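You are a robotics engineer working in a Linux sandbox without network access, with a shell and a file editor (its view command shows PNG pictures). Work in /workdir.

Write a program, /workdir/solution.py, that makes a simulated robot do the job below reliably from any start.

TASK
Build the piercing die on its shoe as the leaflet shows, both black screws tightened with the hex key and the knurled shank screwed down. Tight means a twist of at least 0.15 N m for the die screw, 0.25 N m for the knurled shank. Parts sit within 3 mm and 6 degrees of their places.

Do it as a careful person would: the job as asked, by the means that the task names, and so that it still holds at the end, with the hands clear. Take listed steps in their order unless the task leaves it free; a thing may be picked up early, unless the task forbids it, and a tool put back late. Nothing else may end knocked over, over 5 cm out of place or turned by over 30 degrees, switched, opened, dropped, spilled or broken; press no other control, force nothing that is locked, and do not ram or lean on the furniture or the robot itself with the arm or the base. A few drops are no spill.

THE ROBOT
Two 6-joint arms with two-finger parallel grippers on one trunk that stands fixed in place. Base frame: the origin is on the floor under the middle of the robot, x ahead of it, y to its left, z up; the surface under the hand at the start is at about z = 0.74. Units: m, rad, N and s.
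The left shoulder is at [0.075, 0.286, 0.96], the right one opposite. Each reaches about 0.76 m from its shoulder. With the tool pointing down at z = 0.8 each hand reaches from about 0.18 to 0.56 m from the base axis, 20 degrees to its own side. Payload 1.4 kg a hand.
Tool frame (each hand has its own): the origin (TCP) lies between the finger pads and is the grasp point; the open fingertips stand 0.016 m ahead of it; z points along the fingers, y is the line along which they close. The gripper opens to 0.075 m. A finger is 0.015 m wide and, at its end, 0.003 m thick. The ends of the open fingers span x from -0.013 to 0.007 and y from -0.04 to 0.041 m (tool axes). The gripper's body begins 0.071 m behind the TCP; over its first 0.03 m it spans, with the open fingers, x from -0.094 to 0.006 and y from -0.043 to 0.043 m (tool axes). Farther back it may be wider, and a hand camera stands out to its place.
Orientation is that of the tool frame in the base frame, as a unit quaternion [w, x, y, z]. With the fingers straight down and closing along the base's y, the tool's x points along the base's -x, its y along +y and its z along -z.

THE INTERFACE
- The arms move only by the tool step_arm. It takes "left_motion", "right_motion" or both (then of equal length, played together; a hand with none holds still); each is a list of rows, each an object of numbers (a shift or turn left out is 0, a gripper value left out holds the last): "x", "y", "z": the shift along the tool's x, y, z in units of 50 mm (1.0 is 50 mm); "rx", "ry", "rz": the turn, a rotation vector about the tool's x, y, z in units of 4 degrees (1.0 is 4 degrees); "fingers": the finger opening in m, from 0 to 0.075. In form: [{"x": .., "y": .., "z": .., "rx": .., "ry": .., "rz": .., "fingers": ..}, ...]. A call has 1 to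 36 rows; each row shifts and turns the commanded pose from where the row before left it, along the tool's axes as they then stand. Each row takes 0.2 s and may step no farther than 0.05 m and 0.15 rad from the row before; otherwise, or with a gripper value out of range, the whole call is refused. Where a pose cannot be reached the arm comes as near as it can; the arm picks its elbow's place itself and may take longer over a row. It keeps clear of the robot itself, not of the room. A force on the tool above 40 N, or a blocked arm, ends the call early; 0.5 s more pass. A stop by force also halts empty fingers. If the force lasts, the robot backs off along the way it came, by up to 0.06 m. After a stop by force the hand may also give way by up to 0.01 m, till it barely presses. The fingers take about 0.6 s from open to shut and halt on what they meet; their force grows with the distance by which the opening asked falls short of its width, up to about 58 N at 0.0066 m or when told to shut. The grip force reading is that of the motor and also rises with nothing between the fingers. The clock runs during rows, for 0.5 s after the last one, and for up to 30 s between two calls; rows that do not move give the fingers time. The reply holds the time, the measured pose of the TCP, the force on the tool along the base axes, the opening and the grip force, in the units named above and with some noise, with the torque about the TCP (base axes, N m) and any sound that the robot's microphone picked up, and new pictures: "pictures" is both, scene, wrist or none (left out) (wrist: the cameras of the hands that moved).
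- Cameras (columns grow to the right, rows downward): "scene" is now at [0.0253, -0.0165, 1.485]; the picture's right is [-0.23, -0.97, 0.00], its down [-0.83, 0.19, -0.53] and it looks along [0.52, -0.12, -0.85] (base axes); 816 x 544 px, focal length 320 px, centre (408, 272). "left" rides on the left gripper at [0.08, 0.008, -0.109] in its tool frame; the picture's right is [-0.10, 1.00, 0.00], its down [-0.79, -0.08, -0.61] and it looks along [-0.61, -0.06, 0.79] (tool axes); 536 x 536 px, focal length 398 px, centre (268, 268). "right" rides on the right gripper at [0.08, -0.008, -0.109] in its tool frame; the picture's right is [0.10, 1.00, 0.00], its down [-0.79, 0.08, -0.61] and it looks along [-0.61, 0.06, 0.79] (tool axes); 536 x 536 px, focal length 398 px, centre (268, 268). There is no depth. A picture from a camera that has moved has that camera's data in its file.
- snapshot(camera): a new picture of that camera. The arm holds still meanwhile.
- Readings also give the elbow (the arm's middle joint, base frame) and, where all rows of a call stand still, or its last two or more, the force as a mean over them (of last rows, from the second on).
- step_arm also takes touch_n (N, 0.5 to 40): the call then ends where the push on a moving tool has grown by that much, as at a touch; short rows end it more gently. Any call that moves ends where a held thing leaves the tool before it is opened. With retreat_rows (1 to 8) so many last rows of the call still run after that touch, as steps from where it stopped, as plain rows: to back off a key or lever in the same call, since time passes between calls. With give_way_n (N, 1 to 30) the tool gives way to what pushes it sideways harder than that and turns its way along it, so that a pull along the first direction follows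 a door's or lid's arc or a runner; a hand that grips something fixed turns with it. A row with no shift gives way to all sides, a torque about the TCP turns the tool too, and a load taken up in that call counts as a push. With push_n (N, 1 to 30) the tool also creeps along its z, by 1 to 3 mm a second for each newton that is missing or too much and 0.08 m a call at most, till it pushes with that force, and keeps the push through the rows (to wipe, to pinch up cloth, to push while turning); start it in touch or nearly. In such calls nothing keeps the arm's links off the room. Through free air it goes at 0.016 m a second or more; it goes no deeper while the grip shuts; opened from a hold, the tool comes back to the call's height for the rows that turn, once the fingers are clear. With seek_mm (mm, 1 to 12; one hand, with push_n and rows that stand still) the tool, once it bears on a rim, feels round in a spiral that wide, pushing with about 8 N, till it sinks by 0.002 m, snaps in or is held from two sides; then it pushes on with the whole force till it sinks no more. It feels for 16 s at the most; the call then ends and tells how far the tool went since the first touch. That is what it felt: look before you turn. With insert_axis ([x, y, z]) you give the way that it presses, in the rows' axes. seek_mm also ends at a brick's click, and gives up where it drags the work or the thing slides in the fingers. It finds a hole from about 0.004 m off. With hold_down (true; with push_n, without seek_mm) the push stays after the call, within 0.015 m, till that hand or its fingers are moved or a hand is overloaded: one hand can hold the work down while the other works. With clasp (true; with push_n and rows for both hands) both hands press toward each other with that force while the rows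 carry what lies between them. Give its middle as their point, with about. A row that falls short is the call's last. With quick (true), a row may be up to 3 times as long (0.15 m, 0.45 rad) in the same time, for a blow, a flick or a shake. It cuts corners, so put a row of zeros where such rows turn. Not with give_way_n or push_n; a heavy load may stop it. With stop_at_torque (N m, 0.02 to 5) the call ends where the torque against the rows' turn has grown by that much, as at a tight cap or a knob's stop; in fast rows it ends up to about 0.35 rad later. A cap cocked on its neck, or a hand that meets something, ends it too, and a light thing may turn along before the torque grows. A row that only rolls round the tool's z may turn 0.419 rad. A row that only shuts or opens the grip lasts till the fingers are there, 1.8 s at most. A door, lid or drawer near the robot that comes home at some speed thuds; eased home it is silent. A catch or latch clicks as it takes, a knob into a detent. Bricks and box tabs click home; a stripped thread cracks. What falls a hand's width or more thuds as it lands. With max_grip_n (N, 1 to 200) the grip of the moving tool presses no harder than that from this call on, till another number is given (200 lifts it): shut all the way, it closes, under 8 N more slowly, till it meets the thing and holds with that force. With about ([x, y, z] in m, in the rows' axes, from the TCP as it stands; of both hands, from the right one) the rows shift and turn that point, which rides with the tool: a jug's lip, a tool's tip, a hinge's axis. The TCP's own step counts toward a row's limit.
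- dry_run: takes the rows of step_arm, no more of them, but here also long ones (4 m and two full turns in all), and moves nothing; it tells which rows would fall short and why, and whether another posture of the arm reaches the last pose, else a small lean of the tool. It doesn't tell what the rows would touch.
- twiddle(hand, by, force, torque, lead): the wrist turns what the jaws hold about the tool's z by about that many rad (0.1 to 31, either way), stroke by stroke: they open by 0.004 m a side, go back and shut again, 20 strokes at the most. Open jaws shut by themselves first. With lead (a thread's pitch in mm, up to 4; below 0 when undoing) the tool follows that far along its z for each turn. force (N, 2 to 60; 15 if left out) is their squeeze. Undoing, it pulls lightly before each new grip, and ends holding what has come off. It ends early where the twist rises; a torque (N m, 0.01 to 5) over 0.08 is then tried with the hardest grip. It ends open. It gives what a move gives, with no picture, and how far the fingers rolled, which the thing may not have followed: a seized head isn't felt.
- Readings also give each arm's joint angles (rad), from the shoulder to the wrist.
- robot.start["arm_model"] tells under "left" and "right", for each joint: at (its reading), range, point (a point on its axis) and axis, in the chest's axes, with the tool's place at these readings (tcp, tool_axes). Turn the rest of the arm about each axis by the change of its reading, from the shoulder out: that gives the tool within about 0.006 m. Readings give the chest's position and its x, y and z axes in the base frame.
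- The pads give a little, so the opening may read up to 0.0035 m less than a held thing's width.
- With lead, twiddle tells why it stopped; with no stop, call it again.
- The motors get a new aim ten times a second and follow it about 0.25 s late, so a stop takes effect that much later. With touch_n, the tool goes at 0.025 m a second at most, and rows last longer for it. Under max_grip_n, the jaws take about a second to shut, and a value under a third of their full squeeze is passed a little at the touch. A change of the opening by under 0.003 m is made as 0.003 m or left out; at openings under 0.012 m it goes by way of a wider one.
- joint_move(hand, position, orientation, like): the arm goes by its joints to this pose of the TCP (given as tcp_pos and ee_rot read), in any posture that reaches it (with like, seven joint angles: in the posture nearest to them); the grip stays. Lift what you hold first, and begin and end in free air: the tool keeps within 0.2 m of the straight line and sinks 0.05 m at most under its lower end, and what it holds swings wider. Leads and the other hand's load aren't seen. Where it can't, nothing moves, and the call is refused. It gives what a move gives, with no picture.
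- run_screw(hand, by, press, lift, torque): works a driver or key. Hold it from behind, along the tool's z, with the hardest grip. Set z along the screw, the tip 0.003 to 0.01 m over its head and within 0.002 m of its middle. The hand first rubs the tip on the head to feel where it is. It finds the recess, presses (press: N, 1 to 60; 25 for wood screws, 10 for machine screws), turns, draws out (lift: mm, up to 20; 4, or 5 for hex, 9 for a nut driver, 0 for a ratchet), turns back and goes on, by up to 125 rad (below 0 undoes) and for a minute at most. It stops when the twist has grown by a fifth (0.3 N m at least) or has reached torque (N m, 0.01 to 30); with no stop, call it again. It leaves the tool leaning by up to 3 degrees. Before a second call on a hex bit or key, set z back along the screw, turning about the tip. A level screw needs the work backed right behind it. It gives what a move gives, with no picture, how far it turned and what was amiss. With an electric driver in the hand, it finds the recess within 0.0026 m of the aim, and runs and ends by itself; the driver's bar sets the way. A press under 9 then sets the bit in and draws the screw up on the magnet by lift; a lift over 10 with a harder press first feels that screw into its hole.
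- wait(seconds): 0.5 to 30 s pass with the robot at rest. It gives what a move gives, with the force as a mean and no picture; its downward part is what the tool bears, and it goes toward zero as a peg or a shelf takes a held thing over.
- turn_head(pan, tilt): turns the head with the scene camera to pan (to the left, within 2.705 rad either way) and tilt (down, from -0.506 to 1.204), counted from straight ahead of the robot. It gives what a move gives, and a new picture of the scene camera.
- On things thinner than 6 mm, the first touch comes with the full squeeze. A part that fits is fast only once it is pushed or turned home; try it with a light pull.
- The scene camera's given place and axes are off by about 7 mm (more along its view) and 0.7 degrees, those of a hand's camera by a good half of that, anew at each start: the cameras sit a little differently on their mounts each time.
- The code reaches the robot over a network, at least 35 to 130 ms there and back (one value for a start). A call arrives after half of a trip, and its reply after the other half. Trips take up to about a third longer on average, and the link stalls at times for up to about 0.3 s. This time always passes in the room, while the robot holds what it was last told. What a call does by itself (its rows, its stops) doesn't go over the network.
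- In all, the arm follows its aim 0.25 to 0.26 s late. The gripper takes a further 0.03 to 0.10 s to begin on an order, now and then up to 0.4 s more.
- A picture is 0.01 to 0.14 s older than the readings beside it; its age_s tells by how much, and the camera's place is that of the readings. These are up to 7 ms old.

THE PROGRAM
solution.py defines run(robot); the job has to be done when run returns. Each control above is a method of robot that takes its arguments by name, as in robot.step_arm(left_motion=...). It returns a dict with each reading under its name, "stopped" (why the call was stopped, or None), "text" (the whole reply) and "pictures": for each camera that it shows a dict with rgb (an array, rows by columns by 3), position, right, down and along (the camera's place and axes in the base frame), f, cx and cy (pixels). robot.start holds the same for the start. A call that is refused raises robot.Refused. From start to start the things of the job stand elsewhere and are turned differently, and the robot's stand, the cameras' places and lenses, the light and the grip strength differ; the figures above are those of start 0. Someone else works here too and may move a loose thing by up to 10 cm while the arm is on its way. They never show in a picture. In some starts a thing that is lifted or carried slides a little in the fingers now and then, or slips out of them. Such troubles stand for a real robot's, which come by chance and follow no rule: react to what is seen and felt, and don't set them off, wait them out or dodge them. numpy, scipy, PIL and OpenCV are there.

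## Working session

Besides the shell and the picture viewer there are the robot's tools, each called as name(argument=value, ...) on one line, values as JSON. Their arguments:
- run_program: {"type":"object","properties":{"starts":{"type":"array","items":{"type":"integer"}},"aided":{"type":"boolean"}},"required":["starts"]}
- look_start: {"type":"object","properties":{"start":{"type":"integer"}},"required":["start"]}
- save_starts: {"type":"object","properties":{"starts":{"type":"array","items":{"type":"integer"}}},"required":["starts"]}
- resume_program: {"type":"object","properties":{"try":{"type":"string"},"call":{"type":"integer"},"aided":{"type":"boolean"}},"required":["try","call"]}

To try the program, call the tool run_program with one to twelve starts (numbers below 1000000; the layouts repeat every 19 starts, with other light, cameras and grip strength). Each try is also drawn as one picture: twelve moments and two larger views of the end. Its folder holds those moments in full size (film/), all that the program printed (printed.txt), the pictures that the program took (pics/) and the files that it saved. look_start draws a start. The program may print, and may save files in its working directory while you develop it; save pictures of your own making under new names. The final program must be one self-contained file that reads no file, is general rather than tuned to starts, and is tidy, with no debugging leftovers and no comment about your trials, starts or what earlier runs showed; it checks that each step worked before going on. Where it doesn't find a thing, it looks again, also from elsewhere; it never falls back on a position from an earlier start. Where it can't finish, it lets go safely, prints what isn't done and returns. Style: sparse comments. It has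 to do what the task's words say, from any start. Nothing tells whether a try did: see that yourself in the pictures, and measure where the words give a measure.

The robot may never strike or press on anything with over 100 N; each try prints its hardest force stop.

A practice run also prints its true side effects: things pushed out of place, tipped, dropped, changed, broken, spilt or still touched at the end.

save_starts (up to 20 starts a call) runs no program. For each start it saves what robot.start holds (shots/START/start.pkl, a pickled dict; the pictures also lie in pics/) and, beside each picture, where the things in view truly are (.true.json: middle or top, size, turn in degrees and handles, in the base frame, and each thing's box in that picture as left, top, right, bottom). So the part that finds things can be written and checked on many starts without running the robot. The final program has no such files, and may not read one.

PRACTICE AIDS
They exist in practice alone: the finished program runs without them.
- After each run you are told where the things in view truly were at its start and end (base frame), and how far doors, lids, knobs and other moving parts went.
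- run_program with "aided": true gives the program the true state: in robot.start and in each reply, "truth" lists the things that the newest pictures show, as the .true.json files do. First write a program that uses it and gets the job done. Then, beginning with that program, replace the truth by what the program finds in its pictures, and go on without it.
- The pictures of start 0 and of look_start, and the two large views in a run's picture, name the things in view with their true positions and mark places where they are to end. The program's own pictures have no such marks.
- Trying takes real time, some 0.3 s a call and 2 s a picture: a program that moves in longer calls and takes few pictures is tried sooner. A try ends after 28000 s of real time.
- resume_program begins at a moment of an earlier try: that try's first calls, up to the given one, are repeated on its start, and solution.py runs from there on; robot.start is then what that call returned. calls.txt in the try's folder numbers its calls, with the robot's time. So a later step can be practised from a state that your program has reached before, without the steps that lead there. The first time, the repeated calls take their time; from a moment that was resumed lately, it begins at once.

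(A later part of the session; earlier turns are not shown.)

```bash
cd /workdir; cat src/m4b_calib.py src/m4c_scene.py src/m4d_parts.py
```

```text
# ---------------------------------------------------------------- calibration

FINGERTIPS = np.array([(6.0, -39.0, 16.0), (6.0, 39.0, 16.0)])


def find_fingertips(views):
    """Pixels of the open fingertips: the tops of the two shapes that are dark in every view."""
    arm = views[0].arm
    grey = np.percentile([cv2.cvtColor(view.rgb, cv2.COLOR_RGB2GRAY) for view in views], 80, axis=0)
    tips = []
    for column, row in views[0].pixels(apply(inverse(arm.mount), FINGERTIPS)).astype(int):
        patch = cv2.resize(grey[row - 45:row + 60, column - 50:column + 50].astype(np.float32), None, fx=4, fy=4)
        dark = (patch < (np.percentile(patch, 3) + np.median(patch[:120])) / 2).astype(np.uint8)
        _, labels = cv2.connectedComponents(dark)
        if not labels[-1].any():
            return None
        rows, columns = np.nonzero(labels == np.bincount(labels[-1])[1:].argmax() + 1)
        top = rows.min()
        tips.append((column - 50.4 + columns[rows < top + 12].mean() / 4, row - 45.4 + top / 4))
    return np.array(tips)


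class Calibration:
    """Fits the arms' errors and the places of the fixed things to all sightings of them."""

    def __init__(self, arms, fixtures):
        self.arms, self.fixtures = arms, fixtures
        self.sightings, self.tips = [], []
        self.spread = np.r_[ERROR_SPREAD, ERROR_SPREAD, [30, 30, 0.1] * len(fixtures)]
        self.covariance = np.diag(self.spread ** 2)

    def columns(self, arm):
        first = len(ERROR_MEAN) * self.arms.index(arm)
        return slice(first, first + len(ERROR_MEAN))

    def jacobian(self, arm, q, slack, thing, seen):
        camera, by_error = arm.camera_jacobian(q, slack)
        J = np.zeros((6, len(self.spread)))
        J[:, self.columns(arm)] = adjoint(inverse(seen)) @ by_error
        first = 2 * len(ERROR_MEAN) + 3 * self.fixtures.index(thing)
        J[[0, 1, 5], range(first, first + 3)] = -1
        return untwist(inverse(thing.pose) @ camera @ seen), J

    def doubt(self, view, thing):
        """How many pixels the thing may lie from where it is expected."""
        seen = inverse(view.pose) @ thing.pose
        J = self.jacobian(view.arm, view.q, view.slack, thing, seen)[1][:3]
        return int(np.clip(3 * np.sqrt(np.trace(J @ self.covariance @ J.T)) * view.f / norm(seen[:3, 3]) + 4, 5, 60))

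    def gain(self, arm, thing, q, seen, known):
        """What a sighting would teach. The first ones are to be plain and near."""
        distance = norm(seen[:3, 3])
        if known < 2:
            return -abs(distance - 300) - 200 * abs(q[4:]).sum() + 200 * abs(seen[2, 2])
        J = self.jacobian(arm, q, 0, thing, seen)[1] / np.diag(loose(1.0, 0.003))[:, None] * 250 / distance
        return np.linalg.slogdet(np.eye(6) + J @ self.covariance @ J.T)[1]

    def add(self, view, thing, others):
        """Looks for a fixed thing in a view. Returns its pose as that view has it, or None."""
        fit = register(view, thing, others, self.doubt(view, thing))
        note('  sight', view.arm.name, thing.kind, self.doubt(view, thing), fit.count, fit.share, untwist(inverse(thing.pose) @ fit.pose) * [1, 1, 1, 57, 57, 57])  #dbg
        if fit.count < 70 or fit.share < 0.55:
            return None
        seen = inverse(view.pose) @ fit.pose
        unmodelled = adjoint(inverse(seen)) @ loose(0.35, rad(0.08))
        noise = np.linalg.inv(fit.information / 4 + np.diag([1e-3] * 3 + [10] * 3)) + unmodelled @ unmodelled.T
        self.sightings.append((view.arm, view.q, view.slack, thing, seen, np.linalg.inv(noise)))
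        return fit.pose

    def solve(self, rounds=2):
        for _ in range(rounds):
            H = np.diag(self.spread ** -2.0)
            g = np.r_[np.concatenate([arm.error - ERROR_MEAN for arm in self.arms]),
                      np.zeros(3 * len(self.fixtures))] / self.spread ** 2
            self.residuals = []  #dbg
            for index, (*sighting, weight) in enumerate(self.sightings):
                r, J = self.jacobian(*sighting)
                self.residuals.append(np.r_[r * [1, 1, 1, 57, 57, 57], r @ weight @ r])  #dbg
                weight = weight / (1 + r @ weight @ r / (25 if len(self.sightings) > 12 else 2500))
                H += J.T @ weight @ J
                g += J.T @ weight @ r
            for view, pixels in self.tips:
                def miss(change):
                    return (view.pixels(apply(inverse(view.arm.eye @ twist(change)), FINGERTIPS)) - pixels).ravel()
                r = miss(np.zeros(6))
                J = np.zeros((4, len(g)))
                J[:, self.columns(view.arm)][:, CAMERA] = np.array([miss(e * 1e-4) - r for e in np.eye(6)]).T * 1e4
                H += J.T @ J / 0.7 ** 2
                g += J.T @ r / 0.7 ** 2
            self.covariance = np.linalg.inv(H)
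            step = -self.covariance @ g
            for arm in self.arms:
                arm.error += step[self.columns(arm)]
            for thing, change in zip(self.fixtures, step[2 * len(ERROR_MEAN):].reshape(-1, 3)):
                thing.pose = thing.pose @ flat(*change)


# ---------------------------------------------------------------- the bench as the head sees it

def log_tones(rgb):
    """Logarithms of brightness, of red over blue, and of green over the two."""
    r, g, b = np.moveaxis(np.log(np.asarray(rgb, np.float32) + 6), -1, 0)
    return np.stack([(r + g + b) / 3, r - b, g - (r + b) / 2], -1)


def wood_tone(tones):
    """The commonest tone among those that could be wood."""
    tones = tones[(tones[:, 1] > 0.25) & (tones[:, 2] > -0.1) & (tones[:, 0] > 3.8)]
    if len(tones) < 30:
        return None
    tone = np.median(tones, 0)
    return np.median(tones[abs(tones[:, 1] - tone[1]) <= 0.15], 0)


class Overview:
    """Plan views of the bench, made from a picture of the scene camera."""
    STEP = 3.0

    def __init__(self, view):
        self.view = view
        view.hide(SHAPES['trunk'].solids[0].vertices)
        self.grid = np.moveaxis(np.mgrid[100:1100:self.STEP, -1100:1100:self.STEP], 0, -1)
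        self.wood = wood_tone(self.tones(0, 0)[60:170, 200:530].reshape(-1, 3))

    def tones(self, z, wood):
        shown = self.view.rgb * self.view.free[..., None]
        return log_tones(sample(shown, self.view.project(np.insert(self.grid, 2, z, -1)))) - wood

    def classes(self, z):
        light, warm, green = np.moveaxis(self.tones(z, self.wood), -1, 0)
        plain = (warm < -0.25) & (warm > -1.1) & (abs(green) < 0.2)
        return {'wood': (abs(warm) < 0.22) & (abs(green) < 0.1) & (light > -0.8),
                'grey': plain & (light < 0.35) & (light > -1.3), 'cream': plain & (light > 0.05),
                'red': (green < -0.35) & (warm > 0.4) & (light > -1.1)}

    def match(self, z, colour, inside, around, yaws):
        """Best pose and score of a rectangle (x0, x1, y0, y1) of a colour, with wood in a wider one."""
        classes = self.classes(z)
        size = int(np.hypot(np.abs(around[:2]).max(), np.abs(around[2:]).max()) / self.STEP) + 1
        offsets = np.moveaxis(np.mgrid[-size:size + 1, -size:size + 1], 0, -1) * self.STEP
        best = (None, -1.0)
        for yaw in yaws:
            x, y = np.moveaxis(offsets @ rot_z(yaw)[:2, :2], -1, 0)
            core, rim = ((x >= a) & (x <= b) & (y >= c) & (y <= d) for a, b, c, d in (inside, around))
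            score = np.prod([cv2.filter2D(classes[name].astype(np.float32), -1, mask / mask.sum())
                             for name, mask in ((colour, core), ('wood', rim & ~core))], 0)
            peak = np.unravel_index(score.argmax(), score.shape)
            if score[peak] > best[1]:
                best = (flat(*self.grid[peak], yaw), score[peak])
        note('  overview', colour, best[0][:2, 3], yaw_of(best[0]) * 57.3, best[1])  #dbg
        return best

    def find(self, kind):
        across = rad(np.arange(60, 121, 5))
        if kind == 'leaflet':
            pose, score = self.match(0, 'cream', (0, 12, -210, 210), (-18, 12, -228, 228), rad(np.arange(-24, 25, 2)))
        elif kind == 'key':
            pose, score = self.match(112, 'red', (-40, 40, -9, 9), (-50, 50, -22, 22), across)
        else:
            slab = SHAPES[kind].solids[0]
            a, b, h = slab.half
            pose, score = self.match(2 * h, slab.colour, (-a, a, -b, b), (-a - 25, a + 25, -b - 25, b + 25), across)
        return Thing(kind, pose) if score > 0.3 else None

    def bench(self):
        """Corners of the bench top."""
        wood = cv2.morphologyEx(self.classes(0)['wood'].astype(np.uint8), cv2.MORPH_OPEN, np.ones((5, 5)))
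        _, labels, stats, _ = cv2.connectedComponentsWithStats(wood)
        points = self.grid[labels == stats[1:, cv2.CC_STAT_AREA].argmax() + 1]
        return cv2.boxPoints(cv2.minAreaRect(points.astype(np.float32)))


# ---------------------------------------------------------------- recognising parts

# Tones relative to the wood, as mixtures of (weight, mean, spread). Each colour has two looks: where it
# mirrors the room and where it mirrors the bench.
BACKGROUND = [(0.8, (0, 0, 0), (0.08, 0.05, 0.025)), (0.2, (-0.2, 0, 0), (0.2, 0.08, 0.04))]
LOOKS = {
    'steel': ([(1, (0.1, -0.55, -0.05), (0.4, 0.25, 0.07))], [(1, (-0.2, 0.0, 0), (0.17, 0.1, 0.04))]),
    'black': ([(1, (-0.9, -0.6, -0.05), (0.45, 0.2, 0.08))], [(1, (-1.3, -0.3, 0), (0.4, 0.25, 0.08))]),
    'brass': ([(1, (-0.3, 0.7, 0.3), (0.45, 0.35, 0.14))], [(1, (-0.7, 1.1, 0.35), (0.3, 0.4, 0.15))]),
    'bronze': ([(1, (-0.3, 0.6, 0), (0.45, 0.35, 0.09))], [(1, (-0.8, 1.2, 0), (0.3, 0.4, 0.12))]),
    'blue': ([(1, (-0.4, -1.7, 0), (0.6, 0.4, 0.15))], [(1, (-0.9, -1.6, 0), (0.6, 0.4, 0.15))]),
    'grey': ([(1, (-0.1, -0.65, -0.03), (0.35, 0.13, 0.05))], [(1, (-0.7, -0.2, 0), (0.3, 0.2, 0.05))]),
    'bright': ([(1, (0.4, -0.6, -0.03), (0.3, 0.13, 0.05))], [(1, (-0.3, -0.1, 0), (0.25, 0.15, 0.05))]),
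    'hole': ([(1, (-1, 0, 0), (0.7, 0.5, 0.15))],) * 2,
    'cream': ([(1, (0.4, -0.4, 0), (0.2, 0.1, 0.05))], [(1, (0, -0.3, 0), (0.25, 0.15, 0.05))]),
    'red': ([(1, (-0.5, 0.9, -0.7), (0.35, 0.4, 0.2))],) * 2,
}
TONE_LOW, TONE_STEP, TONE_BINS = np.array([-2.8, -3.0, -1.3]), np.array([0.08, 0.05, 0.03]), (52, 110, 75)


def tone_index(tones):
    bins = np.clip((tones - TONE_LOW) / TONE_STEP + 0.5, 0, np.subtract(TONE_BINS, 1)).astype(np.int32)
    return (bins[..., 0] * TONE_BINS[1] + bins[..., 1]) * TONE_BINS[2] + bins[..., 2]


def likelihood_table(mixture, floor):
    table = np.full(TONE_BINS, floor)
    for weight, mean, spread in mixture:
        a, b, c = (np.exp(-0.5 * ((low + step * np.arange(n) - m) / s) ** 2) / s / 2.507
                   for low, step, n, m, s in zip(TONE_LOW, TONE_STEP, TONE_BINS, mean, spread))
        table += weight * a[:, None, None] * b[:, None] * c
    return np.log(table).ravel().astype(np.float32)


EMPTY = likelihood_table(BACKGROUND, 0.03)
TABLES = np.array([likelihood_table(look, 0.02) for colour in COLOURS for look in LOOKS[colour]])
USUAL = np.array([np.exp(t) @ np.clip(t - EMPTY, -4, 4) / np.exp(t).sum() for t in TABLES]).clip(0.1)


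class Evidence:
    """For each pixel of a view: how much likelier it shows a part's colour than the bare top behind it."""

    def __init__(self, view, bench, things):
        self.view = view
        tones = log_tones(view.image)
        labels = np.zeros(view.free.shape, np.uint8)
        x, y = np.meshgrid(*(np.arange(n, dtype=np.float32) for n in labels.shape[::-1]))
        ground = view.on_plane(np.dstack([x, y]), 0)[..., :2]
        reach = np.hypot(ground[..., 0] - 60, abs(ground[..., 1]) - 300)
        ground = (ground - bench[0]) @ np.linalg.inv(bench[[1, 3]] - bench[0])
        labels[((ground > 0.012) & (ground < 0.988)).all(-1) & (reach < 790)] = 1
        for number, thing in enumerate(sorted(things, key=lambda t: t.kind not in ('shoe', 'rack')), 2):
            for solid in thing.shape.solids:
                self.paint(labels, apply(thing.pose, solid.vertices), 0, 3)
            if thing.kind in ('shoe', 'rack'):
                slab = thing.shape.solids[0]
                self.paint(labels, apply(thing.pose, slab.section(slab.half[2], 4)), number, 0)
                for x, y, z, radius in thing.shape.holes:
                    self.paint(labels, apply(thing.pose, ring(x, y, z, radius + 1)[0]), 0, 2)
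        labels *= view.free
        small, few = tones[2::4, 2::4], labels[2::4, 2::4]
        if (few == 1).sum() > 1500 or view.arm.wood is None:
            tone = wood_tone(small[few == 1])
            view.arm.wood = view.arm.wood if tone is None else tone
        wood = self.local_tone(small, few == 1, view.arm.wood if view.arm.wood is not None else (4.8, 0.6, 0.05))
        behind = wood.copy()
        for number in np.unique(few[few > 1]):
            there = labels == number
            behind[there] = self.local_tone(small, few == number, np.median(small[few == number], 0))[there]
        self.index = tone_index(tones - wood)
        self.empty = EMPTY[tone_index(tones - behind)].astype(np.float16)
        self.valid = labels > 0

    def local_tone(self, small, chosen, usual):
        change = small - usual
        weight = (chosen & (abs(change) < (0.6, 0.25, 0.1)).all(-1)).astype(np.float32)
        mean = cv2.GaussianBlur(change * weight[..., None], (0, 0), 7) / (cv2.GaussianBlur(weight, (0, 0), 7)[..., None] + 0.02)
        return cv2.resize((mean + usual).astype(np.float32), self.view.free.shape[::-1])

    def paint(self, image, points, value, border):
        local = apply(inverse(self.view.pose), points)
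        ahead, behind = local[local[:, 2] >= 20], local[local[:, 2] < 20]
        if len(ahead):
            cut = [a + (b - a) * (a[2] - 20) / (a[2] - b[2]) for a in ahead for b in behind]
            hull = cv2.convexHull(np.round(self.view.pixels(np.vstack([ahead, *cut]))).astype(np.int32))
            cv2.fillConvexPoly(image, hull, value)
            if border:
                cv2.polylines(image, [hull], True, value, 2 * border)

    def odds(self, looks, rows, columns):
        return np.clip(TABLES[looks, self.index[rows, columns]] - self.empty[rows, columns], -4, 4) * self.valid[rows, columns]

    def at(self, points, looks):
        """Log odds at points of the world, and whether they tell anything."""
        columns, rows = np.moveaxis(np.clip(self.view.project(points) + 0.5, 0, len(self.valid) - 1).astype(int), -1, 0)
        return self.odds(looks, rows, columns), self.valid[rows, columns]


def visible_surface(eye, thing, obstacles):
    """Points of a thing that face the eye, with their projected areas and looks."""
    points = apply(thing.pose, thing.shape.points)
    normals, to_eye = thing.shape.normals @ thing.pose[:3, :3].T, unit(eye - points)
    area = (normals * to_eye).sum(1)
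    mirrored = 2 * area * normals[:, 2] / (normals ** 2).sum(1) - to_eye[:, 2]
    seen = area > 0
    seen[seen] = ~obstacles.hidden(points[seen], eye)
    return points[seen], area[seen], 2 * thing.shape.colours[seen] + (mirrored[seen] < -0.1)


class Guess:
    """A thing at a pose, weighed against the evidence of some views."""

    def __init__(self, kind, pose, evidence, others, most=5):
        self.thing, self.others = Thing(kind, pose), others
        middle = self.thing.middle
        probes = apply(pose, self.thing.shape.points[::9])
        ranked = [(e.at(probes, 0)[1].mean() ** 2 / norm(e.view.pose[:3, 3] - middle), e) for e in evidence]
        self.evidence = [e for worth, e in sorted(ranked, key=lambda r: -r[0])[:most] if worth > 0]
        self.weigh()

    def weigh(self, moves=np.eye(4)[None], most=400):
        """Makes the best of some moves in the world."""
        obstacles = Obstacles([self.thing, *self.others])
        total, usual, cover = np.zeros((3, len(moves)))
        for e in self.evidence:
            points, area, looks = visible_surface(e.view.pose[:3, 3], self.thing, obstacles)
            stride = len(points) // most + 1
            points, area, looks = points[::stride], area[::stride] * stride, looks[::stride]
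            odds, valid = e.at(points @ moves[:, :3, :3].transpose(0, 2, 1) + moves[:, None, :3, 3], looks)
            total += odds @ area
            usual += valid @ (area * USUAL[looks])
            cover += valid @ (area * USUAL[looks]) / max(area @ USUAL[looks], 1)
        best = total.argmax()
        self.thing.pose = moves[best] @ self.thing.pose
        self.cover = cover[best]
        self.score, self.quality = total[best] / (cover[best] + 0.3), total[best] / (usual[best] + 30)
        return self

    def search(self, span, turn):
        """Slides and turns it on its support, from coarse to fine."""
        shape = self.thing.shape
        upright = shape.round and abs(self.thing.pose[2, 2]) > 0.99
        step, swivel = max(span / 4, 0.5), min(turn / 2, rad(20 if shape.round else 12))
        while step > 0.4:
            offsets = np.arange(-span, span + 0.01, step)
            yaws = [0] if upright or not turn else np.arange(-turn, turn + 1e-6, swivel)
            middle = self.thing.middle
            turns = np.array([shift(*middle) @ rot_z(yaw) @ shift(*-middle) for yaw in yaws])
            moves = np.repeat(turns, len(offsets) ** 2, 0)
            moves[:, :2, 3] += np.tile(list(product(offsets, offsets)), (len(turns), 1))
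            self.weigh(moves, max(40, 15000 // len(moves)))
            span, step, turn, swivel = step, step / 2, turn and swivel, swivel / 2
        return self.weigh()


def peaks(evidence, look, z, box, blur, count):
    """Places at height z inside a box (x0, y0, x1, y1) where the views agree on a look."""
    size = (int((box[2] - box[0]) / 2), int((box[3] - box[1]) / 2))
    total = np.zeros((*size[::-1], 2), np.float32)
    for e in evidence:
        T, view = inverse(e.view.pose) @ shift(box[0], box[1], z), e.view
        camera = np.array([[view.f, 0, view.centre[0]], [0, view.f, view.centre[1]], [0, 0, 1]])
        image = np.dstack([e.odds(look, slice(None), slice(None)), e.valid]).astype(np.float32)
        total += cv2.warpPerspective(image, camera @ T[:3, [0, 1, 3]] * (2, 2, 1), size,
                                     flags=cv2.INTER_LINEAR | cv2.WARP_INVERSE_MAP)
    mean = cv2.GaussianBlur(total[..., 0] / (total[..., 1] + 0.7), (0, 0), blur / 2)
    reach = int(blur) * 2 + 5
    rows, columns = np.nonzero((mean == cv2.dilate(mean, np.ones((reach, reach)))) & (mean > 0.25))
    order = np.argsort(-mean[rows, columns])[:count]
    return np.c_[columns[order], rows[order]] * 2 + box[:2]


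def guesses(kind, evidence, things, box):
    """Likely poses of a kind of part: on the bench, on a fixed top, or in a hole of the rack."""
    shape, found = SHAPES[kind], []
    obstacles = Obstacles(things)
    for tilt in RESTS[kind]:
        thing = Thing(kind, resting(kind, tilt))
        points, area, looks = visible_surface(1000 * UP, thing, Obstacles([thing]))
        look = np.bincount(looks, area * USUAL[looks]).argmax()
        anchor = np.average(points[looks == look], 0, area[looks == look])
        blur = np.sqrt(area[looks == look].sum()) / 3.5
        for x, y in peaks(evidence, look, anchor[2], box, blur, 6):
            span = 5 + blur / 2 + norm(anchor[:2])
            guess = Guess(kind, shift(x, y) @ thing.pose, evidence, things, 4)
            guess.search(span, np.pi if shape.round else np.pi / 2)
            if obstacles.distance(apply(guess.thing.pose, shape.skin)).min() > -3:
                found.append(guess)
    for rack in (t for t in things if t.kind == 'rack' and shape.round):
        foot = shape.solids[0]
        for x, y, z, radius in rack.shape.holes:
            pose = rack.pose @ shift(x, y, max(6, z - 2 * foot.half[2]))
            if foot.half[0] < radius and (pose[:2, 3] > box[:2]).all() and (pose[:2, 3] < box[2:]).all():
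                guess = Guess(kind, pose, evidence, things, 4)
                if guess.quality > 0:
                    found.append(guess.search(max(radius - foot.half[0], 2), 0))
    return [g for g in found if g.quality > 0.15]


def recognise(wanted, evidence, things, box):
    """The best explanation of the evidence by the wanted numbers of parts. Uses the evidence up."""
    left, found = dict(wanted), []
    for group in (('plate', 'block', 'shank', 'spring', 'bush', 'button'), ('pillar', 'punch', 'screw', 'pin')):
        known = things + found
        candidates = [Guess(kind, g.thing.pose, evidence, known, 8) for kind in group if left.get(kind)
                      for g in guesses(kind, evidence, known, box)]
        while candidates := [g for g in candidates if left[g.thing.kind] and g.quality > 0.3 and g.cover > 0.6]:
            best = max(candidates, key=lambda g: g.score * g.quality)
            note('  part', best.thing.kind, best.thing.middle, round(np.degrees(np.arccos(best.thing.pose[2, 2]))), best.quality, round(best.score), best.cover)  #dbg
            found.append(best.thing)
            left[best.thing.kind] -= 1
            for e, solid in product(evidence, best.thing.shape.solids):
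                e.paint(e.valid.view(np.uint8), apply(best.thing.pose, solid.vertices), 0, 2)
            taken = Obstacles([best.thing])
            candidates = [g.weigh() if norm(g.thing.middle - best.thing.middle) < 150 else g for g in candidates
                          if taken.distance(apply(g.thing.pose, g.thing.shape.skin)).min() > -1.5 and g is not best]
    return found
```

```bash
cd /workdir; cat src/m5_body.py src/m6_survey.py; cat dev/x_common.py dev/x_cal.py dev/data.py dev/t2.py dev/t3.py dev/build.py dev/sub.py dev/mont.py
```

```text
# ---------------------------------------------------------------- motion

def hand_cloud(side):
    """Spheres (x, y, z, radius) that cover one finger, and the rest of the hand."""
    finger = []
    for z in (16, 12, 8, 4, 0, -5, -10, -16, -23, -30, -38, -46, -55):
        low, thick = (np.interp(-z, -FINGER[:, 0], FINGER[:, i]) for i in (1, 2))
        for t in np.linspace(0, 1, 4 if z > -12 else 6):
            finger += [(7 + t * (low - 7), y, z, 0) for y in (0, thick * (1 - 0.4 * t))]
    hand = [(x, y, -70, 14) for x in np.linspace(-81, -6, 5) for y in np.linspace(-33, 33, 5)]
    hand += [(-44, 0, z, 33) for z in range(-105, -200, -22)]
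    hand += [(x, 8 * side, -114, 9) for x in range(0, 80, 15)] + [(88, 8 * side, -114, 17)]
    finger, hand = np.array(finger), np.array(hand, float)
    for spheres in (finger, hand):
        spheres[:, 3] += 0.025 * norm(spheres[:, :3] - (0, 0, 10), axis=1)
    return finger, hand


def line(A, B, step=12.0):
    change = untwist(inverse(A) @ B)
    count = int(max(norm(change[:3]), 150 * norm(change[3:])) / step) + 1
    return [A @ twist(change * i / count) for i in range(1, count + 1)]


class Body:
    """Moves the arms to true poses, clear of the known things, and takes pictures."""

    def __init__(self, robot):
        self.robot = robot
        self.arms = [Arm(name, robot.start) for name in ('left', 'right')]
        self.clouds = {arm: hand_cloud(arm.side) for arm in self.arms}
        self.things = [Thing('trunk', np.eye(4))]
        self.headroom = 150.0
        self.held, self.grip = None, np.eye(4)
        self.calls = 0  #dbg

    def others(self, *things):
        return [t for t in self.things if t not in things and t is not self.held]

    def cloud(self, arm, opening):
        finger, hand = self.clouds[arm]
        finger = finger + (0, opening / 2, 0, 0)
        return np.vstack([finger, finger * (1, -1, 1, 1), hand])

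    def gap(self, cloud, T, obstacles, horizon=30.0):
        points = apply(T, cloud[:, :3])
        free = np.minimum(obstacles.distance(points, horizon + 40), points[:, 2] - self.headroom)
        return min((free - cloud[:, 3]).min(), horizon)

    def raised(self, arm, T, z):
        """The pose lifted to z, and drawn toward the shoulder or pushed out as far as the reach asks."""
        outward = unit((T[:3, 3] - arm.base) * (1, 1, 0))
        for radial in (0, -10, 10, -20, 20, -35, 35, -50, 50, -75, 75, -100, 100, -140):
            pose = shift(*outward * radial + UP * max(z - T[2, 3], 0)) @ T
            if arm.margin(pose) > 0:
                return pose
        return T

    def travel(self, arm, goal, fingers=None, **options):
        """Goes to a pose on the lowest clear path."""
        cloud = self.cloud(arm, max(arm.width, fingers or 0))
        if self.held:
            cloud = np.vstack([cloud, np.insert(apply(self.grip, self.held.shape.skin), 3, 0, 1)])
        obstacles = Obstacles(self.others())
        start = arm.pose
        ends = [(T[:3, 3], self.gap(cloud, T, obstacles)) for T in (start, goal)]
        best = None
        for z in (0, 60, 90, 120, 150, 180, 220, 260, 310):
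            if 0 < z < min(start[2, 3], goal[2, 3]):
                continue
            a, b = self.raised(arm, start, z), self.raised(arm, goal, z)
            path = [arm.nearest(T) for T in line(start, a) + arm.arc(a, b) + line(b, goal)]
            gaps = [self.gap(cloud, T, obstacles, 45) for T in path]
            wanted = [min(18, *(gap - 1 + 0.3 * norm(T[:2, 3] - p[:2]) for p, gap in ends)) for T in path]
            score = np.subtract(gaps, wanted).min()
            if best is None or score > best[0]:
                best = (score, path, gaps)
            if score >= 0:
                break
        score, path, gaps = best
        if score < 0: note('  tight path', score, arm.name, start[:3, 3], goal[:3, 3], min(gaps))  #dbg
        if score < -12 and min(gaps) < 0:
            raise Trouble('no clear path')
        return self.follow(arm, path, np.clip(np.array(gaps) * 1.1, 12, 45), fingers=fingers, **options)

    def take(self, reply):
        for arm in self.arms:
            arm.read(reply)
        self.reply = reply
        self.calls += 1  #dbg
        if reply.get('truth'): self.truth = reply['truth']  #dbg
        return reply

    def send(self, arm, commands, fingers=None, **options):
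        """Plays commanded poses, one a row. Returns whether it was stopped."""
        for first in range(0, len(commands), 36):
            rows = []
            for T in commands[first:first + 36]:
                step = untwist(inverse(arm.command) @ T) / np.r_[[50] * 3, [rad(4)] * 3]
                rows.append(dict(zip(('x', 'y', 'z', 'rx', 'ry', 'rz'), step.tolist())))
                arm.command = T
            if fingers is not None:
                arm.opening = float(np.clip(fingers, 0, 75))
                rows[0]['fingers'] = arm.opening / 1000
            reply = self.take(self.robot.step_arm(**{arm.name + '_motion': rows}, **options))
            if reply['stopped'] or any('out of reach' in key or key.startswith('stopped ') for key in reply):
                note('  stop', arm.name, reply['stopped'], [k for k in reply if 'reach' in k], arm.force)  #dbg
                arm.command = arm.reading
                return True
        return False

    def follow(self, arm, path, speed=45.0, rest=0, **options):
        """Goes through true poses at speed mm a row."""
        corners = [arm.command] + [arm.chain(np.clip(arm.joints_for(T, True), arm.low, arm.high))[6] for T in path]
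        steps = [untwist(inverse(A) @ B) for A, B in zip(corners, corners[1:])]
        rows = np.cumsum(np.r_[0, np.array([max(norm(s[:3]), 330 * norm(s[3:]), 1e-6) for s in steps]) / speed])
        count = int(rows[-1]) + 1
        commands = []
        for at in np.interp(np.arange(1, count + 1) / count * rows[-1], rows, range(len(corners))):
            i = min(int(at), len(steps) - 1)
            commands.append(corners[i] @ twist(steps[i] * (at - i)))
        return self.send(arm, commands + commands[-1:] * rest, **options)

    def look(self, arm):
        self.calls += 1  #dbg
        reply = self.robot.snapshot(camera=arm.name)
        gather(self, reply)  #dbg
        return View(reply['pictures'][arm.name], arm)

    def park(self, arm):
        self.travel(arm, arm.around(75 * arm.side, 270, 260))

    def use(self, arm):
        """Gets the other arm out of the way."""
        for other in self.arms:
            if other is not arm and other.q[0] * other.side < rad(70):
                self.park(other)

    def aim(self, arm, point, distance, turn, tilt, lean=0.0, row=130):
        """Tool pose from which the camera sees the point above the fingertips; angles in degrees."""
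        heading = np.arctan2(*(point - arm.base)[1::-1])
        T = pointing(heading + rad(turn), rad(tilt)) @ rot_x(rad(lean))
        target = apply(T @ arm.eye, distance * unit(np.array([0, row - 268, 398.0])))
        return shift(*point - target) @ T


# ---------------------------------------------------------------- getting to know the bench

class Surveyor(Body):
    """Finds the things on the bench and keeps track of them."""

    def find_fixtures(self):
        for arm in self.arms:
            self.park(arm)
        for pan in (0, -0.35, 0.35, -0.7, 0.7):
            scene = View(self.take(self.robot.turn_head(pan=pan, tilt=1.0))['pictures']['scene'])
            found = [Overview(scene).find(kind) for kind in ('shoe', 'rack', 'key', 'leaflet')]
            if all(found):
                self.scene = scene
                self.shoe, self.rack, self.key, self.leaflet = found
                self.things += found
                return
        raise Trouble('the shoe, the rack, the key and the leaflet were not all found')

    def calibrate(self):
        fixtures = [self.shoe, self.rack]
        self.calibration = calibration = Calibration(self.arms, fixtures)
        random = np.random.default_rng(0)
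        obstacles = Obstacles(self.things)
        self.views = []
        for arm in self.arms:
            cloud, choices = self.cloud(arm, 75), []
            for thing in fixtures * 2000:
                T = self.aim(arm, apply(thing.pose, UP * 25), *random.uniform((230, -100, -30, -30), (520, 100, 45, 30)))
                if arm.margin(T) > 0.1 and self.gap(cloud, T, obstacles, 60) > 25:
                    choices.append((T, thing, arm.joints_for(T), inverse(T @ arm.eye) @ thing.pose))
                    if len(choices) > 100:
                        break
            note(arm.name, 'choices', len(choices))  #dbg
            views, good = [], 0
            while choices and good < 9 and len(views) < 14:
                T, thing, _, _ = choices.pop(np.argmax([calibration.gain(arm, *c[1:], good) for c in choices]))
                self.travel(arm, T, rest=1)
                views.append(self.look(arm))
                LOG.append(('cal', arm.name, thing.kind, views[-1].rgb, arm.q, arm.slack, arm.width))  #dbg
                if calibration.add(views[-1], thing, self.others(thing)) is not None:
                    calibration.solve()
                    good += 1
            if len(views) > 3 and (tips := find_fingertips(views)) is not None:
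                calibration.tips.append((views[0], tips))
            self.views += views
            self.park(arm)
        calibration.solve(3)
        for arm in self.arms: e = arm.error; note(arm.name, np.degrees(e[:11]), e[11:14], np.degrees(e[14:16]), e[17:20], np.degrees(e[20:]))  #dbg
        note('resid', np.median(abs(np.array(calibration.residuals)), 0), [np.r_[t.pose[:2, 3], yaw_of(t.pose) * 57.3] for t in fixtures])  #dbg

    def map_bench(self):
        """Sets the scene picture right by the calibrated shoe and rack, and finds the rest of the fixed things."""
        overview = Overview(self.scene)
        seen, true = [], []
        for thing in (self.shoe, self.rack):
            pose = overview.find(thing.kind).pose
            pose = Fit([self.scene], thing, pose, sliding(thing, pose, 4, 0.04), (), (3, 2, 2)).pose
            corners = thing.shape.solids[0].section(thing.shape.solids[0].half[2])
            seen.append(self.scene.project(apply(pose, corners)))
            true.append(apply(thing.pose, corners))
        seen, true, first = np.vstack(seen), np.vstack(true), self.scene.pose
        spread = np.r_[[15] * 3, [0.03] * 3]

        def misses(x):
            self.scene.pose = first @ twist(x * spread)
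            return np.r_[(self.scene.project(true) - seen).ravel() / 1.5, x]

        misses(least_squares(misses, np.zeros(6)).x)
        overview = Overview(self.scene)
        self.bench = overview.bench().astype(float)
        for thing in (self.key, self.leaflet):
            thing.pose = (overview.find(thing.kind) or thing).pose
        self.key.pose = flat(*self.key.pose[:2, 3], yaw_of(self.shoe.pose), 6)
        self.stand = Thing('stand', shift(z=-6) @ self.key.pose)
        self.things.append(self.stand)

    def on_bench(self, points, inset):
        outline = self.bench.astype(np.float32)
        return np.array([cv2.pointPolygonTest(outline, (float(p[0]), float(p[1])), True) > inset for p in points])

    def sweep(self, points, times=2, seed=0):
        """Takes pictures till each point has been seen some times, from near and from different sides."""
        obstacles = Obstacles(self.others())
        random = np.random.default_rng(seed)

        def seen_from(T, arm):
            camera = T @ arm.eye
            local = apply(inverse(camera), points)
            u, v = (local[:, :2] / np.maximum(local[:, 2:], 1) * 398).T
            clear = (abs(u) < 245) & (v > -245) & ((v < -75) | (abs(u) < 80) & (v < 110))
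            steep = camera[2, 3] > 0.55 * norm(local, axis=1)
            return clear & steep & (norm(local, axis=1) < 480) & ~obstacles.hidden(points, camera[:3, 3])

        choices = []
        for arm in self.arms:
            cloud = self.cloud(arm, 75)
            for point in points[random.integers(len(points), size=500)]:
                T = self.aim(arm, point, *random.uniform((260, -70, -25, -15), (460, 70, 25, 15)))
                if arm.margin(T) > 0.05 and self.gap(cloud, T, obstacles) > 15:
                    choices.append((arm, T, seen_from(T, arm)))
        need, chosen = np.full(len(points), float(times)), []
        while choices and len(chosen) < 36:
            gains = [need[c[2]].sum() for c in choices]
            if max(gains) < 1 + len(points) / 200:
                break
            chosen.append(choices.pop(int(np.argmax(gains))))
            need = np.maximum(need - chosen[-1][2], 0)
        views = []
        for arm, T, _ in sorted(chosen, key=lambda c: (c[0].side, c[0].solve(c[1], True)[0])):
            self.use(arm)
            self.travel(arm, T, fingers=75, rest=1)
            views.append(self.look(arm))
            LOG.append(('pic', arm.name, 'sweep', views[-1].rgb, arm.q, arm.slack, arm.width))  #dbg
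        note('sweep', len(points), len(views), (need > 0).sum(), (need >= times).sum())  #dbg
        return views

    def bench_points(self):
        """Places on the bench within reach and in front of the leaflet."""
        grid = np.mgrid[150:1000:30, -1100:1100:30, 15:16].reshape(3, -1).T.astype(float)
        reach = np.min([norm(grid[:, :2] - arm.base[:2], axis=1) for arm in self.arms], 0)
        return grid[self.on_bench(grid, 15) & (reach < 700) & (Obstacles(self.things).distance(grid) > 3)]


KIND={'guide pillar':'pillar','dowel pin':'pin','die button':'button','die spring':'spring','punch':'punch','die screw':'screw','guide bush':'bush','punch plate':'plate','die block':'block','knurled shank':'shank','red hex key':'key','leaflet':'leaflet'}
def finish(b,extra=None):
    st={k:v for k,v in b.robot.start.items() if k!='pictures'}
    st['pictures']={k:{a:c for a,c in v.items() if a!='rgb'} for k,v in b.robot.start['pictures'].items()}
    pickle.dump(dict(start=st,log=LOG,err=[a.error for a in b.arms],things=[(t.kind,t.pose) for t in b.things],sight=[(s[0].name,s[1],s[2],s[3].kind,s[4],s[5]) for s in b.calibration.sightings],tips=[(v.arm.name,p) for v,p in b.calibration.tips],scene=(b.scene.rgb,b.scene.f,b.scene.pose),truth=getattr(b,'alltruth',None),extra=extra,bench=getattr(b,'bench',None)),open('log.pkl','wb'))
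def gather(b,r):
    if not hasattr(b,'alltruth'): b.alltruth={}
    for t in r.get('truth') or []: b.alltruth[(t['name'],tuple(np.round(t['centre'],2)))]=t
def snap(b,arm,tag=''):
    r=b.robot.snapshot(camera=arm.name);gather(b,r);v=View(r['pictures'][arm.name],arm)
    LOG.append(('pic',arm.name,tag,v.rgb,arm.q,arm.slack,arm.width));return v


def run(robot):
    b=Surveyor(robot);b.find_fixtures();gather(b,b.reply);b.calibrate();b.map_bench()
    b.sweep(b.bench_points())
    for a in b.arms: b.park(a)
    robot.turn_head(pan=2.6,tilt=-0.4)
    finish(b)
from lib import *
import glob
from mont import mont
def load(f):
    d=pickle.load(open(f,'rb'))
    arms={n:Arm(n,d['start']) for n in('left','right')};V=[]
    for n,p,q,sl,w in d['views']:
        a=arms.get(n)
        if a: a.q,a.slack,a.width=q,sl,w
        V.append(View(p,a))
    T={}
    for L in d['truth']:
        for t in L or []: T[(t['name'],tuple(np.round(t['centre'],2)))]=t
    return arms,V,list(T.values())
def ortho(v,x0,x1,y0,y1,z,s):
    x,y=np.meshgrid(np.arange(x1,x0,-s),np.arange(y1,y0,-s),indexing='ij')
    return sample(v.rgb,v.project(np.dstack([x,y,0*x+z])))[:,:,::-1].copy()
class Run:
    def __init__(s,f):
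        if not f.endswith('pkl'): f=sorted(glob.glob(f'/workdir/runs/{f}/log.pkl'))[-1]
        s.d=d=pickle.load(open(f,'rb'));s.arms={n:Arm(n,d['start']) for n in('left','right')}
        for a,e in zip(s.arms.values(),d['err']): a.error=e
        s.things=[Thing(*t) for t in d['things']];s.truth=list((d['truth'] or {}).values())
        s.pics=[l for l in d['log'] if l[0] in('pic','cal')]
    def view(s,l):
        if isinstance(l,int): l=s.pics[l]
        a=s.arms[l[1]];a.q,a.slack,a.width=l[4:7];p=dict(s.d['start']['pictures'][l[1]],rgb=l[3]);v=View(p,a);v.tag=l[2];return v
    def thing(s,k): return [t for t in s.things if t.kind==k][0]
def overlay(v,things,centre=None,half=60,s=4,others=(),gamma=.8):
    im=np.clip((v.rgb[:,:,::-1]/255.)**gamma*255,0,255).astype(np.uint8)
    c=np.array([268,268]) if centre is None else np.clip(v.project(centre).astype(int),half,536-half)
    if centre is None: half=268
    im=cv2.resize(im[c[1]-half:c[1]+half,c[0]-half:c[0]+half],None,fx=s,fy=s,interpolation=cv2.INTER_CUBIC)
    for t in things:
        P=edge_points(v,t,t.pose,others)[0]
        for p in v.project(apply(t.pose,P)): cv2.circle(im,tuple(np.round(((p-c+half+.5)*s-.5)*8).astype(int).tolist()),7,(0,255,0),-1,cv2.LINE_AA,3)
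    return im
from data import *
import lib,sys
exec(open('x_common.py').read().split('def finish')[0])
import json
SP=camera_frame(json.load(open(sorted(glob.glob('../runs/012_start2/pics/*_scene.json'))[1])))
def detect(n,verbose=False):
    r=Run(n);t0=time.time();Q=[]
    lib.note=lambda*a:Q.append(a)
    if n.startswith('012'):
        b=Surveyor.__new__(Surveyor);b.scene=View(dict(r.d['start']['pictures']['scene'],rgb=r.d['scene'][0]));b.things=r.things;r.things.remove(r.thing('stand'))
        b.scene.pose=SP
        b.shoe,b.rack,b.key,b.leaflet=[r.thing(k) for k in('shoe','rack','key','leaflet')];b.map_bench();r.d['bench']=b.bench
        if verbose: print(b.key.pose[:3,3],b.bench)
        Q.clear()
    V=[r.view(l) for l in r.pics];bench=r.d['bench']
    E=[Evidence(v,bench,r.things) for v in V];t1=time.time()
    F=recognise(PARTS,E,r.things,np.r_[bench.min(0),bench.max(0)])
    TT=[(KIND[t['name']],np.array(t['centre'])*1e3-BENCH,t['tilt']) for t in r.truth]
    A=[(f.middle,min((t[1] for t in TT if t[0]==f.kind),key=lambda p:norm(p-f.middle),default=f.middle+999)) for f in F]
    A=np.array([a for a in A if norm(a[0]-a[1])<40]);M,_=cv2.estimateAffinePartial2D(A[:,0,:2].copy(),A[:,1,:2].copy(),method=cv2.LMEDS)
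    o=[]
    for f,q in zip(F,Q):
        p=M@np.r_[f.middle[:2],1];c=min((t for t in TT if t[0]==f.kind),key=lambda t:norm(t[1][:2]-p),default=None)
        e=norm(c[1][:2]-p) if c else 999
        o.append(f"{f.kind}{q[3]}:q{q[4]:.2f}"+(f",e{e:.0f}" if e<30 else f",??({p[0]:.0f},{p[1]:.0f})")+(f",TILT{c[2]}" if e<30 and abs(c[2]-q[3])>6 else ''))
    miss={k:c-sum(f.kind==k for f in F) for k,c in PARTS.items()}
    print(n,f'{t1-t0:.0f}+{time.time()-t1:.0f}s','MISSING',{k:c for k,c in miss.items() if c},' '.join(o),flush=True)
    pickle.dump([(f.kind,f.pose) for f in F],open(f'../runs/{n}/found.pkl','wb'))
    return r,V,F
if __name__=='__main__':
    from multiprocessing import Pool
    def job(n): detect(n)
    with Pool(2) as p: p.map(job,sys.argv[1:])
from data import *
def wire(v,t,half,size=400):
    c=np.clip(v.project(t.middle).astype(int),half,536-half);s=size/half/2
    im=np.clip((v.rgb[:,:,::-1]/255.)**.7*255,0,255).astype(np.uint8)
    im=cv2.resize(im[c[1]-half:c[1]+half,c[0]-half:c[0]+half],(size,size),interpolation=cv2.INTER_CUBIC)
    for so in t.shape.solids:
        h=cv2.convexHull(v.project(apply(t.pose,so.vertices)).astype(np.float32))[:,0]
        for p in polygon(h,7/s)[0]: cv2.circle(im,tuple(np.round(((p-c+half+.5)*s-.5)*8).astype(int).tolist()),7,(0,255,0),-1,cv2.LINE_AA,3)
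    for hole in t.shape.holes:
        for p in v.project(apply(t.pose,ring(*hole,10)[0])): cv2.circle(im,tuple(np.round(((p-c+half+.5)*s-.5)*8).astype(int).tolist()),7,(0,255,255),-1,cv2.LINE_AA,3)
    return im
def best(V,t,n):
    return sorted([v for v in V if v.shows(v.project(apply(t.pose,t.shape.skin))).all()],key=lambda v:norm(v.pose[:3,3]-t.middle))[:n]
if __name__=='__main__':
  ims=[]
  r=Run('011_start4');V=[r.view(l) for l in r.pics if l[2]=='key'];k=r.thing('key')
  p=np.mean([v.on_plane(px,35) for v,px in zip(V,np.array([[248,73],[249,131],[226,146]])*.65+[138,0])],0);print([v.on_plane(px,z) for z in(25,35) for v,px in zip(V,np.array([[248,73],[249,131],[226,146]])*.65+[138,0])])
  for kind,z in(('stand',0),('key',6)):
    k=Thing(kind,flat(*p[:2],1.58,z))
    f=Fit(V,k,k.pose,sliding(k,k.pose,5,.05,5),(),(10,6,4,2,2));k.pose=f.pose;print(kind,f.pose[:3,3],f.share)
    ims+=[wire(v,k,100) for v in V[1:]]
  for n in('012_start2','012_start11','012_start29'):
    r=Run(n);V=[r.view(l) for l in r.pics];F=[Thing(*t) for t in pickle.load(open(f'../runs/{n}/found.pkl','rb'))]
    for t in F:
        if t.kind=='shank':
            vs=best(V,t,4);f=Fit(vs,t,t.pose,sliding(t,t.pose,2,.1));t.pose=f.pose;print(f.share);ims+=[wire(v,t,55) for v in vs[:2]]
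  for k in('shoe','rack'):
    t=Thing(k,r.thing(k).pose);ims+=[wire(v,t,200) for v in best(V,t,1)]
  mont(ims,4,'../v/a.png')
import sys,glob,re,os
os.chdir('/workdir')
final='final' in sys.argv
main=[a for a in sys.argv[1:] if a!='final']
files=sorted(f for f in glob.glob('src/m*.py') if not (main and 'main' in f))+main
s=''.join(open(f).read() for f in files)
if final:
    s=''.join(l for l in s.splitlines(True) if '#dbg' not in l)
    s=re.sub(r'\n{4,}','\n\n\n',s)
open('solution.py','w').write(s)
open('dev/lib.py','w').write(''.join(open(f).read() for f in sorted(glob.glob('src/m*.py'))))
compile(s,'solution.py','exec')
import os
os.chdir('/workdir')
def sub(f,a,b):
    import glob
    f=glob.glob(f'src/{f}*.py')[0] if '/' not in f else f
    s=open(f).read();assert a in s,(f,a);open(f,'w').write(s.replace(a,b))
def between(f,a,b,new):
    import glob
    f=glob.glob(f'src/{f}*.py')[0] if '/' not in f else f
    s=open(f).read();i=s.index(a);j=s.index(b,i) if b else len(s);open(f,'w').write(s[:i]+new+s[j:])
import sys,cv2,numpy as np
def mont(ims,cols,out):
    h=max(i.shape[0] for i in ims);w=max(i.shape[1] for i in ims)
    rows=(len(ims)+cols-1)//cols
    M=np.zeros((rows*h,cols*w,3),np.uint8)
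    for k,i in enumerate(ims):
        M[k//cols*h:k//cols*h+i.shape[0],k%cols*w:k%cols*w+i.shape[1]]=i
    cv2.imwrite(out,M)
if __name__=='__main__':
    mont([cv2.imread(f) for f in sys.argv[3:]],int(sys.argv[2]),sys.argv[1])
```

View /workdir/start0/pics/000_scene.png

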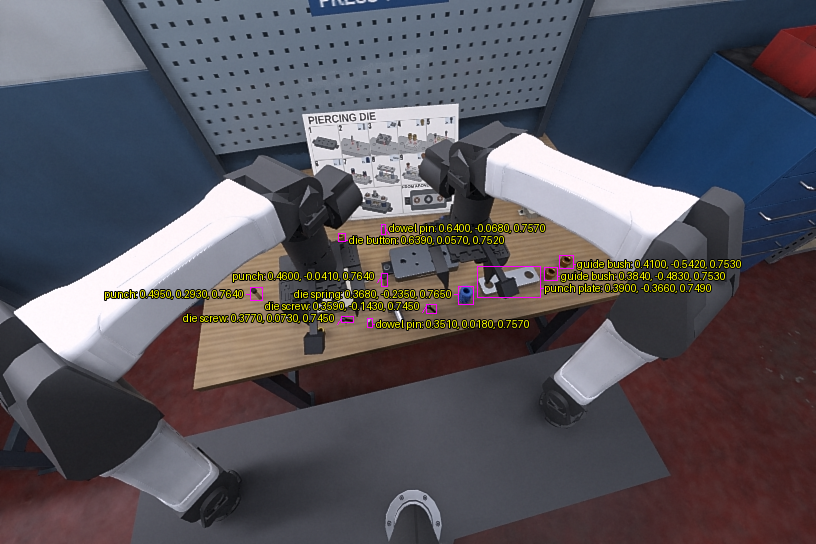

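```bash
cd /workdir; ls v shots shots/1 start0 runs/012_start2; cat shots/1/pics/*scene.true.json | head -c 2500; ls runs/00*/pics | head -40
```

```text
runs/012_start2:
calls.txt
film
film.png
found.pkl
log.pkl
notes.txt
pics
printed.txt
solution.py

shots:
0
1
10
11
12
13
14
15
16
17
18
2
3
4
5
6
7
8
9

shots/1:
pics
start.pkl

start0:
pics

v:
a.png
b.png
{"time_s": 0.0, "things": [{"name": "guide pillar", "centre": [0.493, 0.22, 0.801], "size": [0.016, 0.016, 0.11], "yaw": -90.0, "tilt": 0, "foot_top_z": [0.746, 0.856], "box": [264, 305, 284, 334]}, {"name": "dowel pin", "centre": [0.571, 0.049, 0.757], "size": [0.01, 0.01, 0.035], "yaw": -74.0, "tilt": 0, "foot_top_z": [0.74, 0.775], "box": [352, 289, 358, 300]}, {"name": "die button", "centre": [0.655, 0.178, 0.752], "size": [0.019, 0.019, 0.025], "yaw": 39.0, "tilt": 0, "foot_top_z": [0.74, 0.765], "box": [298, 269, 307, 280]}, {"name": "die spring", "centre": [0.592, -0.161, 0.765], "size": [0.032, 0.032, 0.05], "yaw": 62.0, "tilt": 0, "foot_top_z": [0.74, 0.79], "box": [433, 266, 447, 287]}, {"name": "punch", "centre": [0.355, -0.022, 0.764], "size": [0.014, 0.014, 0.047], "yaw": 161.0, "tilt": 0, "foot_top_z": [0.74, 0.787], "box": [391, 367, 398, 381]}, {"name": "guide pillar", "centre": [0.493, 0.17, 0.801], "size": [0.016, 0.016, 0.11], "yaw": -90.0, "tilt": 0, "foot_top_z": [0.746, 0.856], "box": [289, 302, 307, 331]}, {"name": "dowel pin", "centre": [0.605, 0.137, 0.757], "size": [0.01, 0.01, 0.035], "yaw": 37.0, "tilt": 0, "foot_top_z": [0.74, 0.775], "box": [315, 282, 322, 293]}, {"name": "die button", "centre": [0.375, 0.023, 0.752], "size": [0.019, 0.019, 0.025], "yaw": -173.0, "tilt": 0, "foot_top_z": [0.74, 0.765], "box": [368, 364, 377, 377]}, {"name": "die spring", "centre": [0.535, -0.288, 0.765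], "size": [0.032, 0.032, 0.05], "yaw": 70.0, "tilt": 0, "foot_top_z": [0.74, 0.79], "box": [488, 289, 501, 300]}, {"name": "guide bush", "centre": [0.48, -0.378, 0.753], "size": [0.03, 0.03, 0.027], "yaw": -77.0, "tilt": 0, "foot_top_z": [0.74, 0.767]}, {"name": "punch", "centre": [0.273, -0.118, 0.764], "size": [0.014, 0.014, 0.047], "yaw": -120.0, "tilt": 0, "foot_top_z": [0.74, 0.787], "box": [445, 400, 454, 415]}, {"name": "die block", "centre": [0.356, -0.33, 0.748], "size": [0.068, 0.056, 0.016], "yaw": 153.0, "tilt": 0, "foot_top_z": [0.74, 0.756], "box": [521, 340, 553, 378]}, {"name": "punch plate", "centre": [0.361, -0.175, 0.749], "size": [0.16, 0.05, 0.018], "yaw": 80.0, "tilt": 0, "foot_top_z": [0.74, 0.758], "box": [428, 351, 506, 380]}, {"name": "die screw", "centre": [0.599, -0.094, 0.745], "size": [0.013, 0.013, 0.029], "yaw": 7.0, "tilt": 81, "foot_top_z": [0.737, 0.754], "box": [410, 278, 417, 288]}, {"name": "die screw", "centre": [0.57, 0.097, 0.745], "size": [0.013, 0.013, 0.029], "yaw": -115.0, "tilt": 81, "foot_top_z": [0runs/002_start1/pics:
000_left.json
000_left.png
000_right.json
000_right.png
000_scene.json
000_scene.png

runs/003_start1/pics:
000_left.json
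000_left.png
000_right.json
000_right.png
000_scene.json
000_scene.png
001_right.json
001_right.png
001_scene.json
001_scene.png
002_right.json
002_right.png
003_right.json
003_right.png
004_right.json
004_right.png
005_right.json
005_right.png
006_right.json
006_right.png
008_right.json
008_right.png
009_right.json
009_right.png
010_right.json
010_right.png
011_right.json
011_right.png
012_right.json
012_right.png
014_right.json
```

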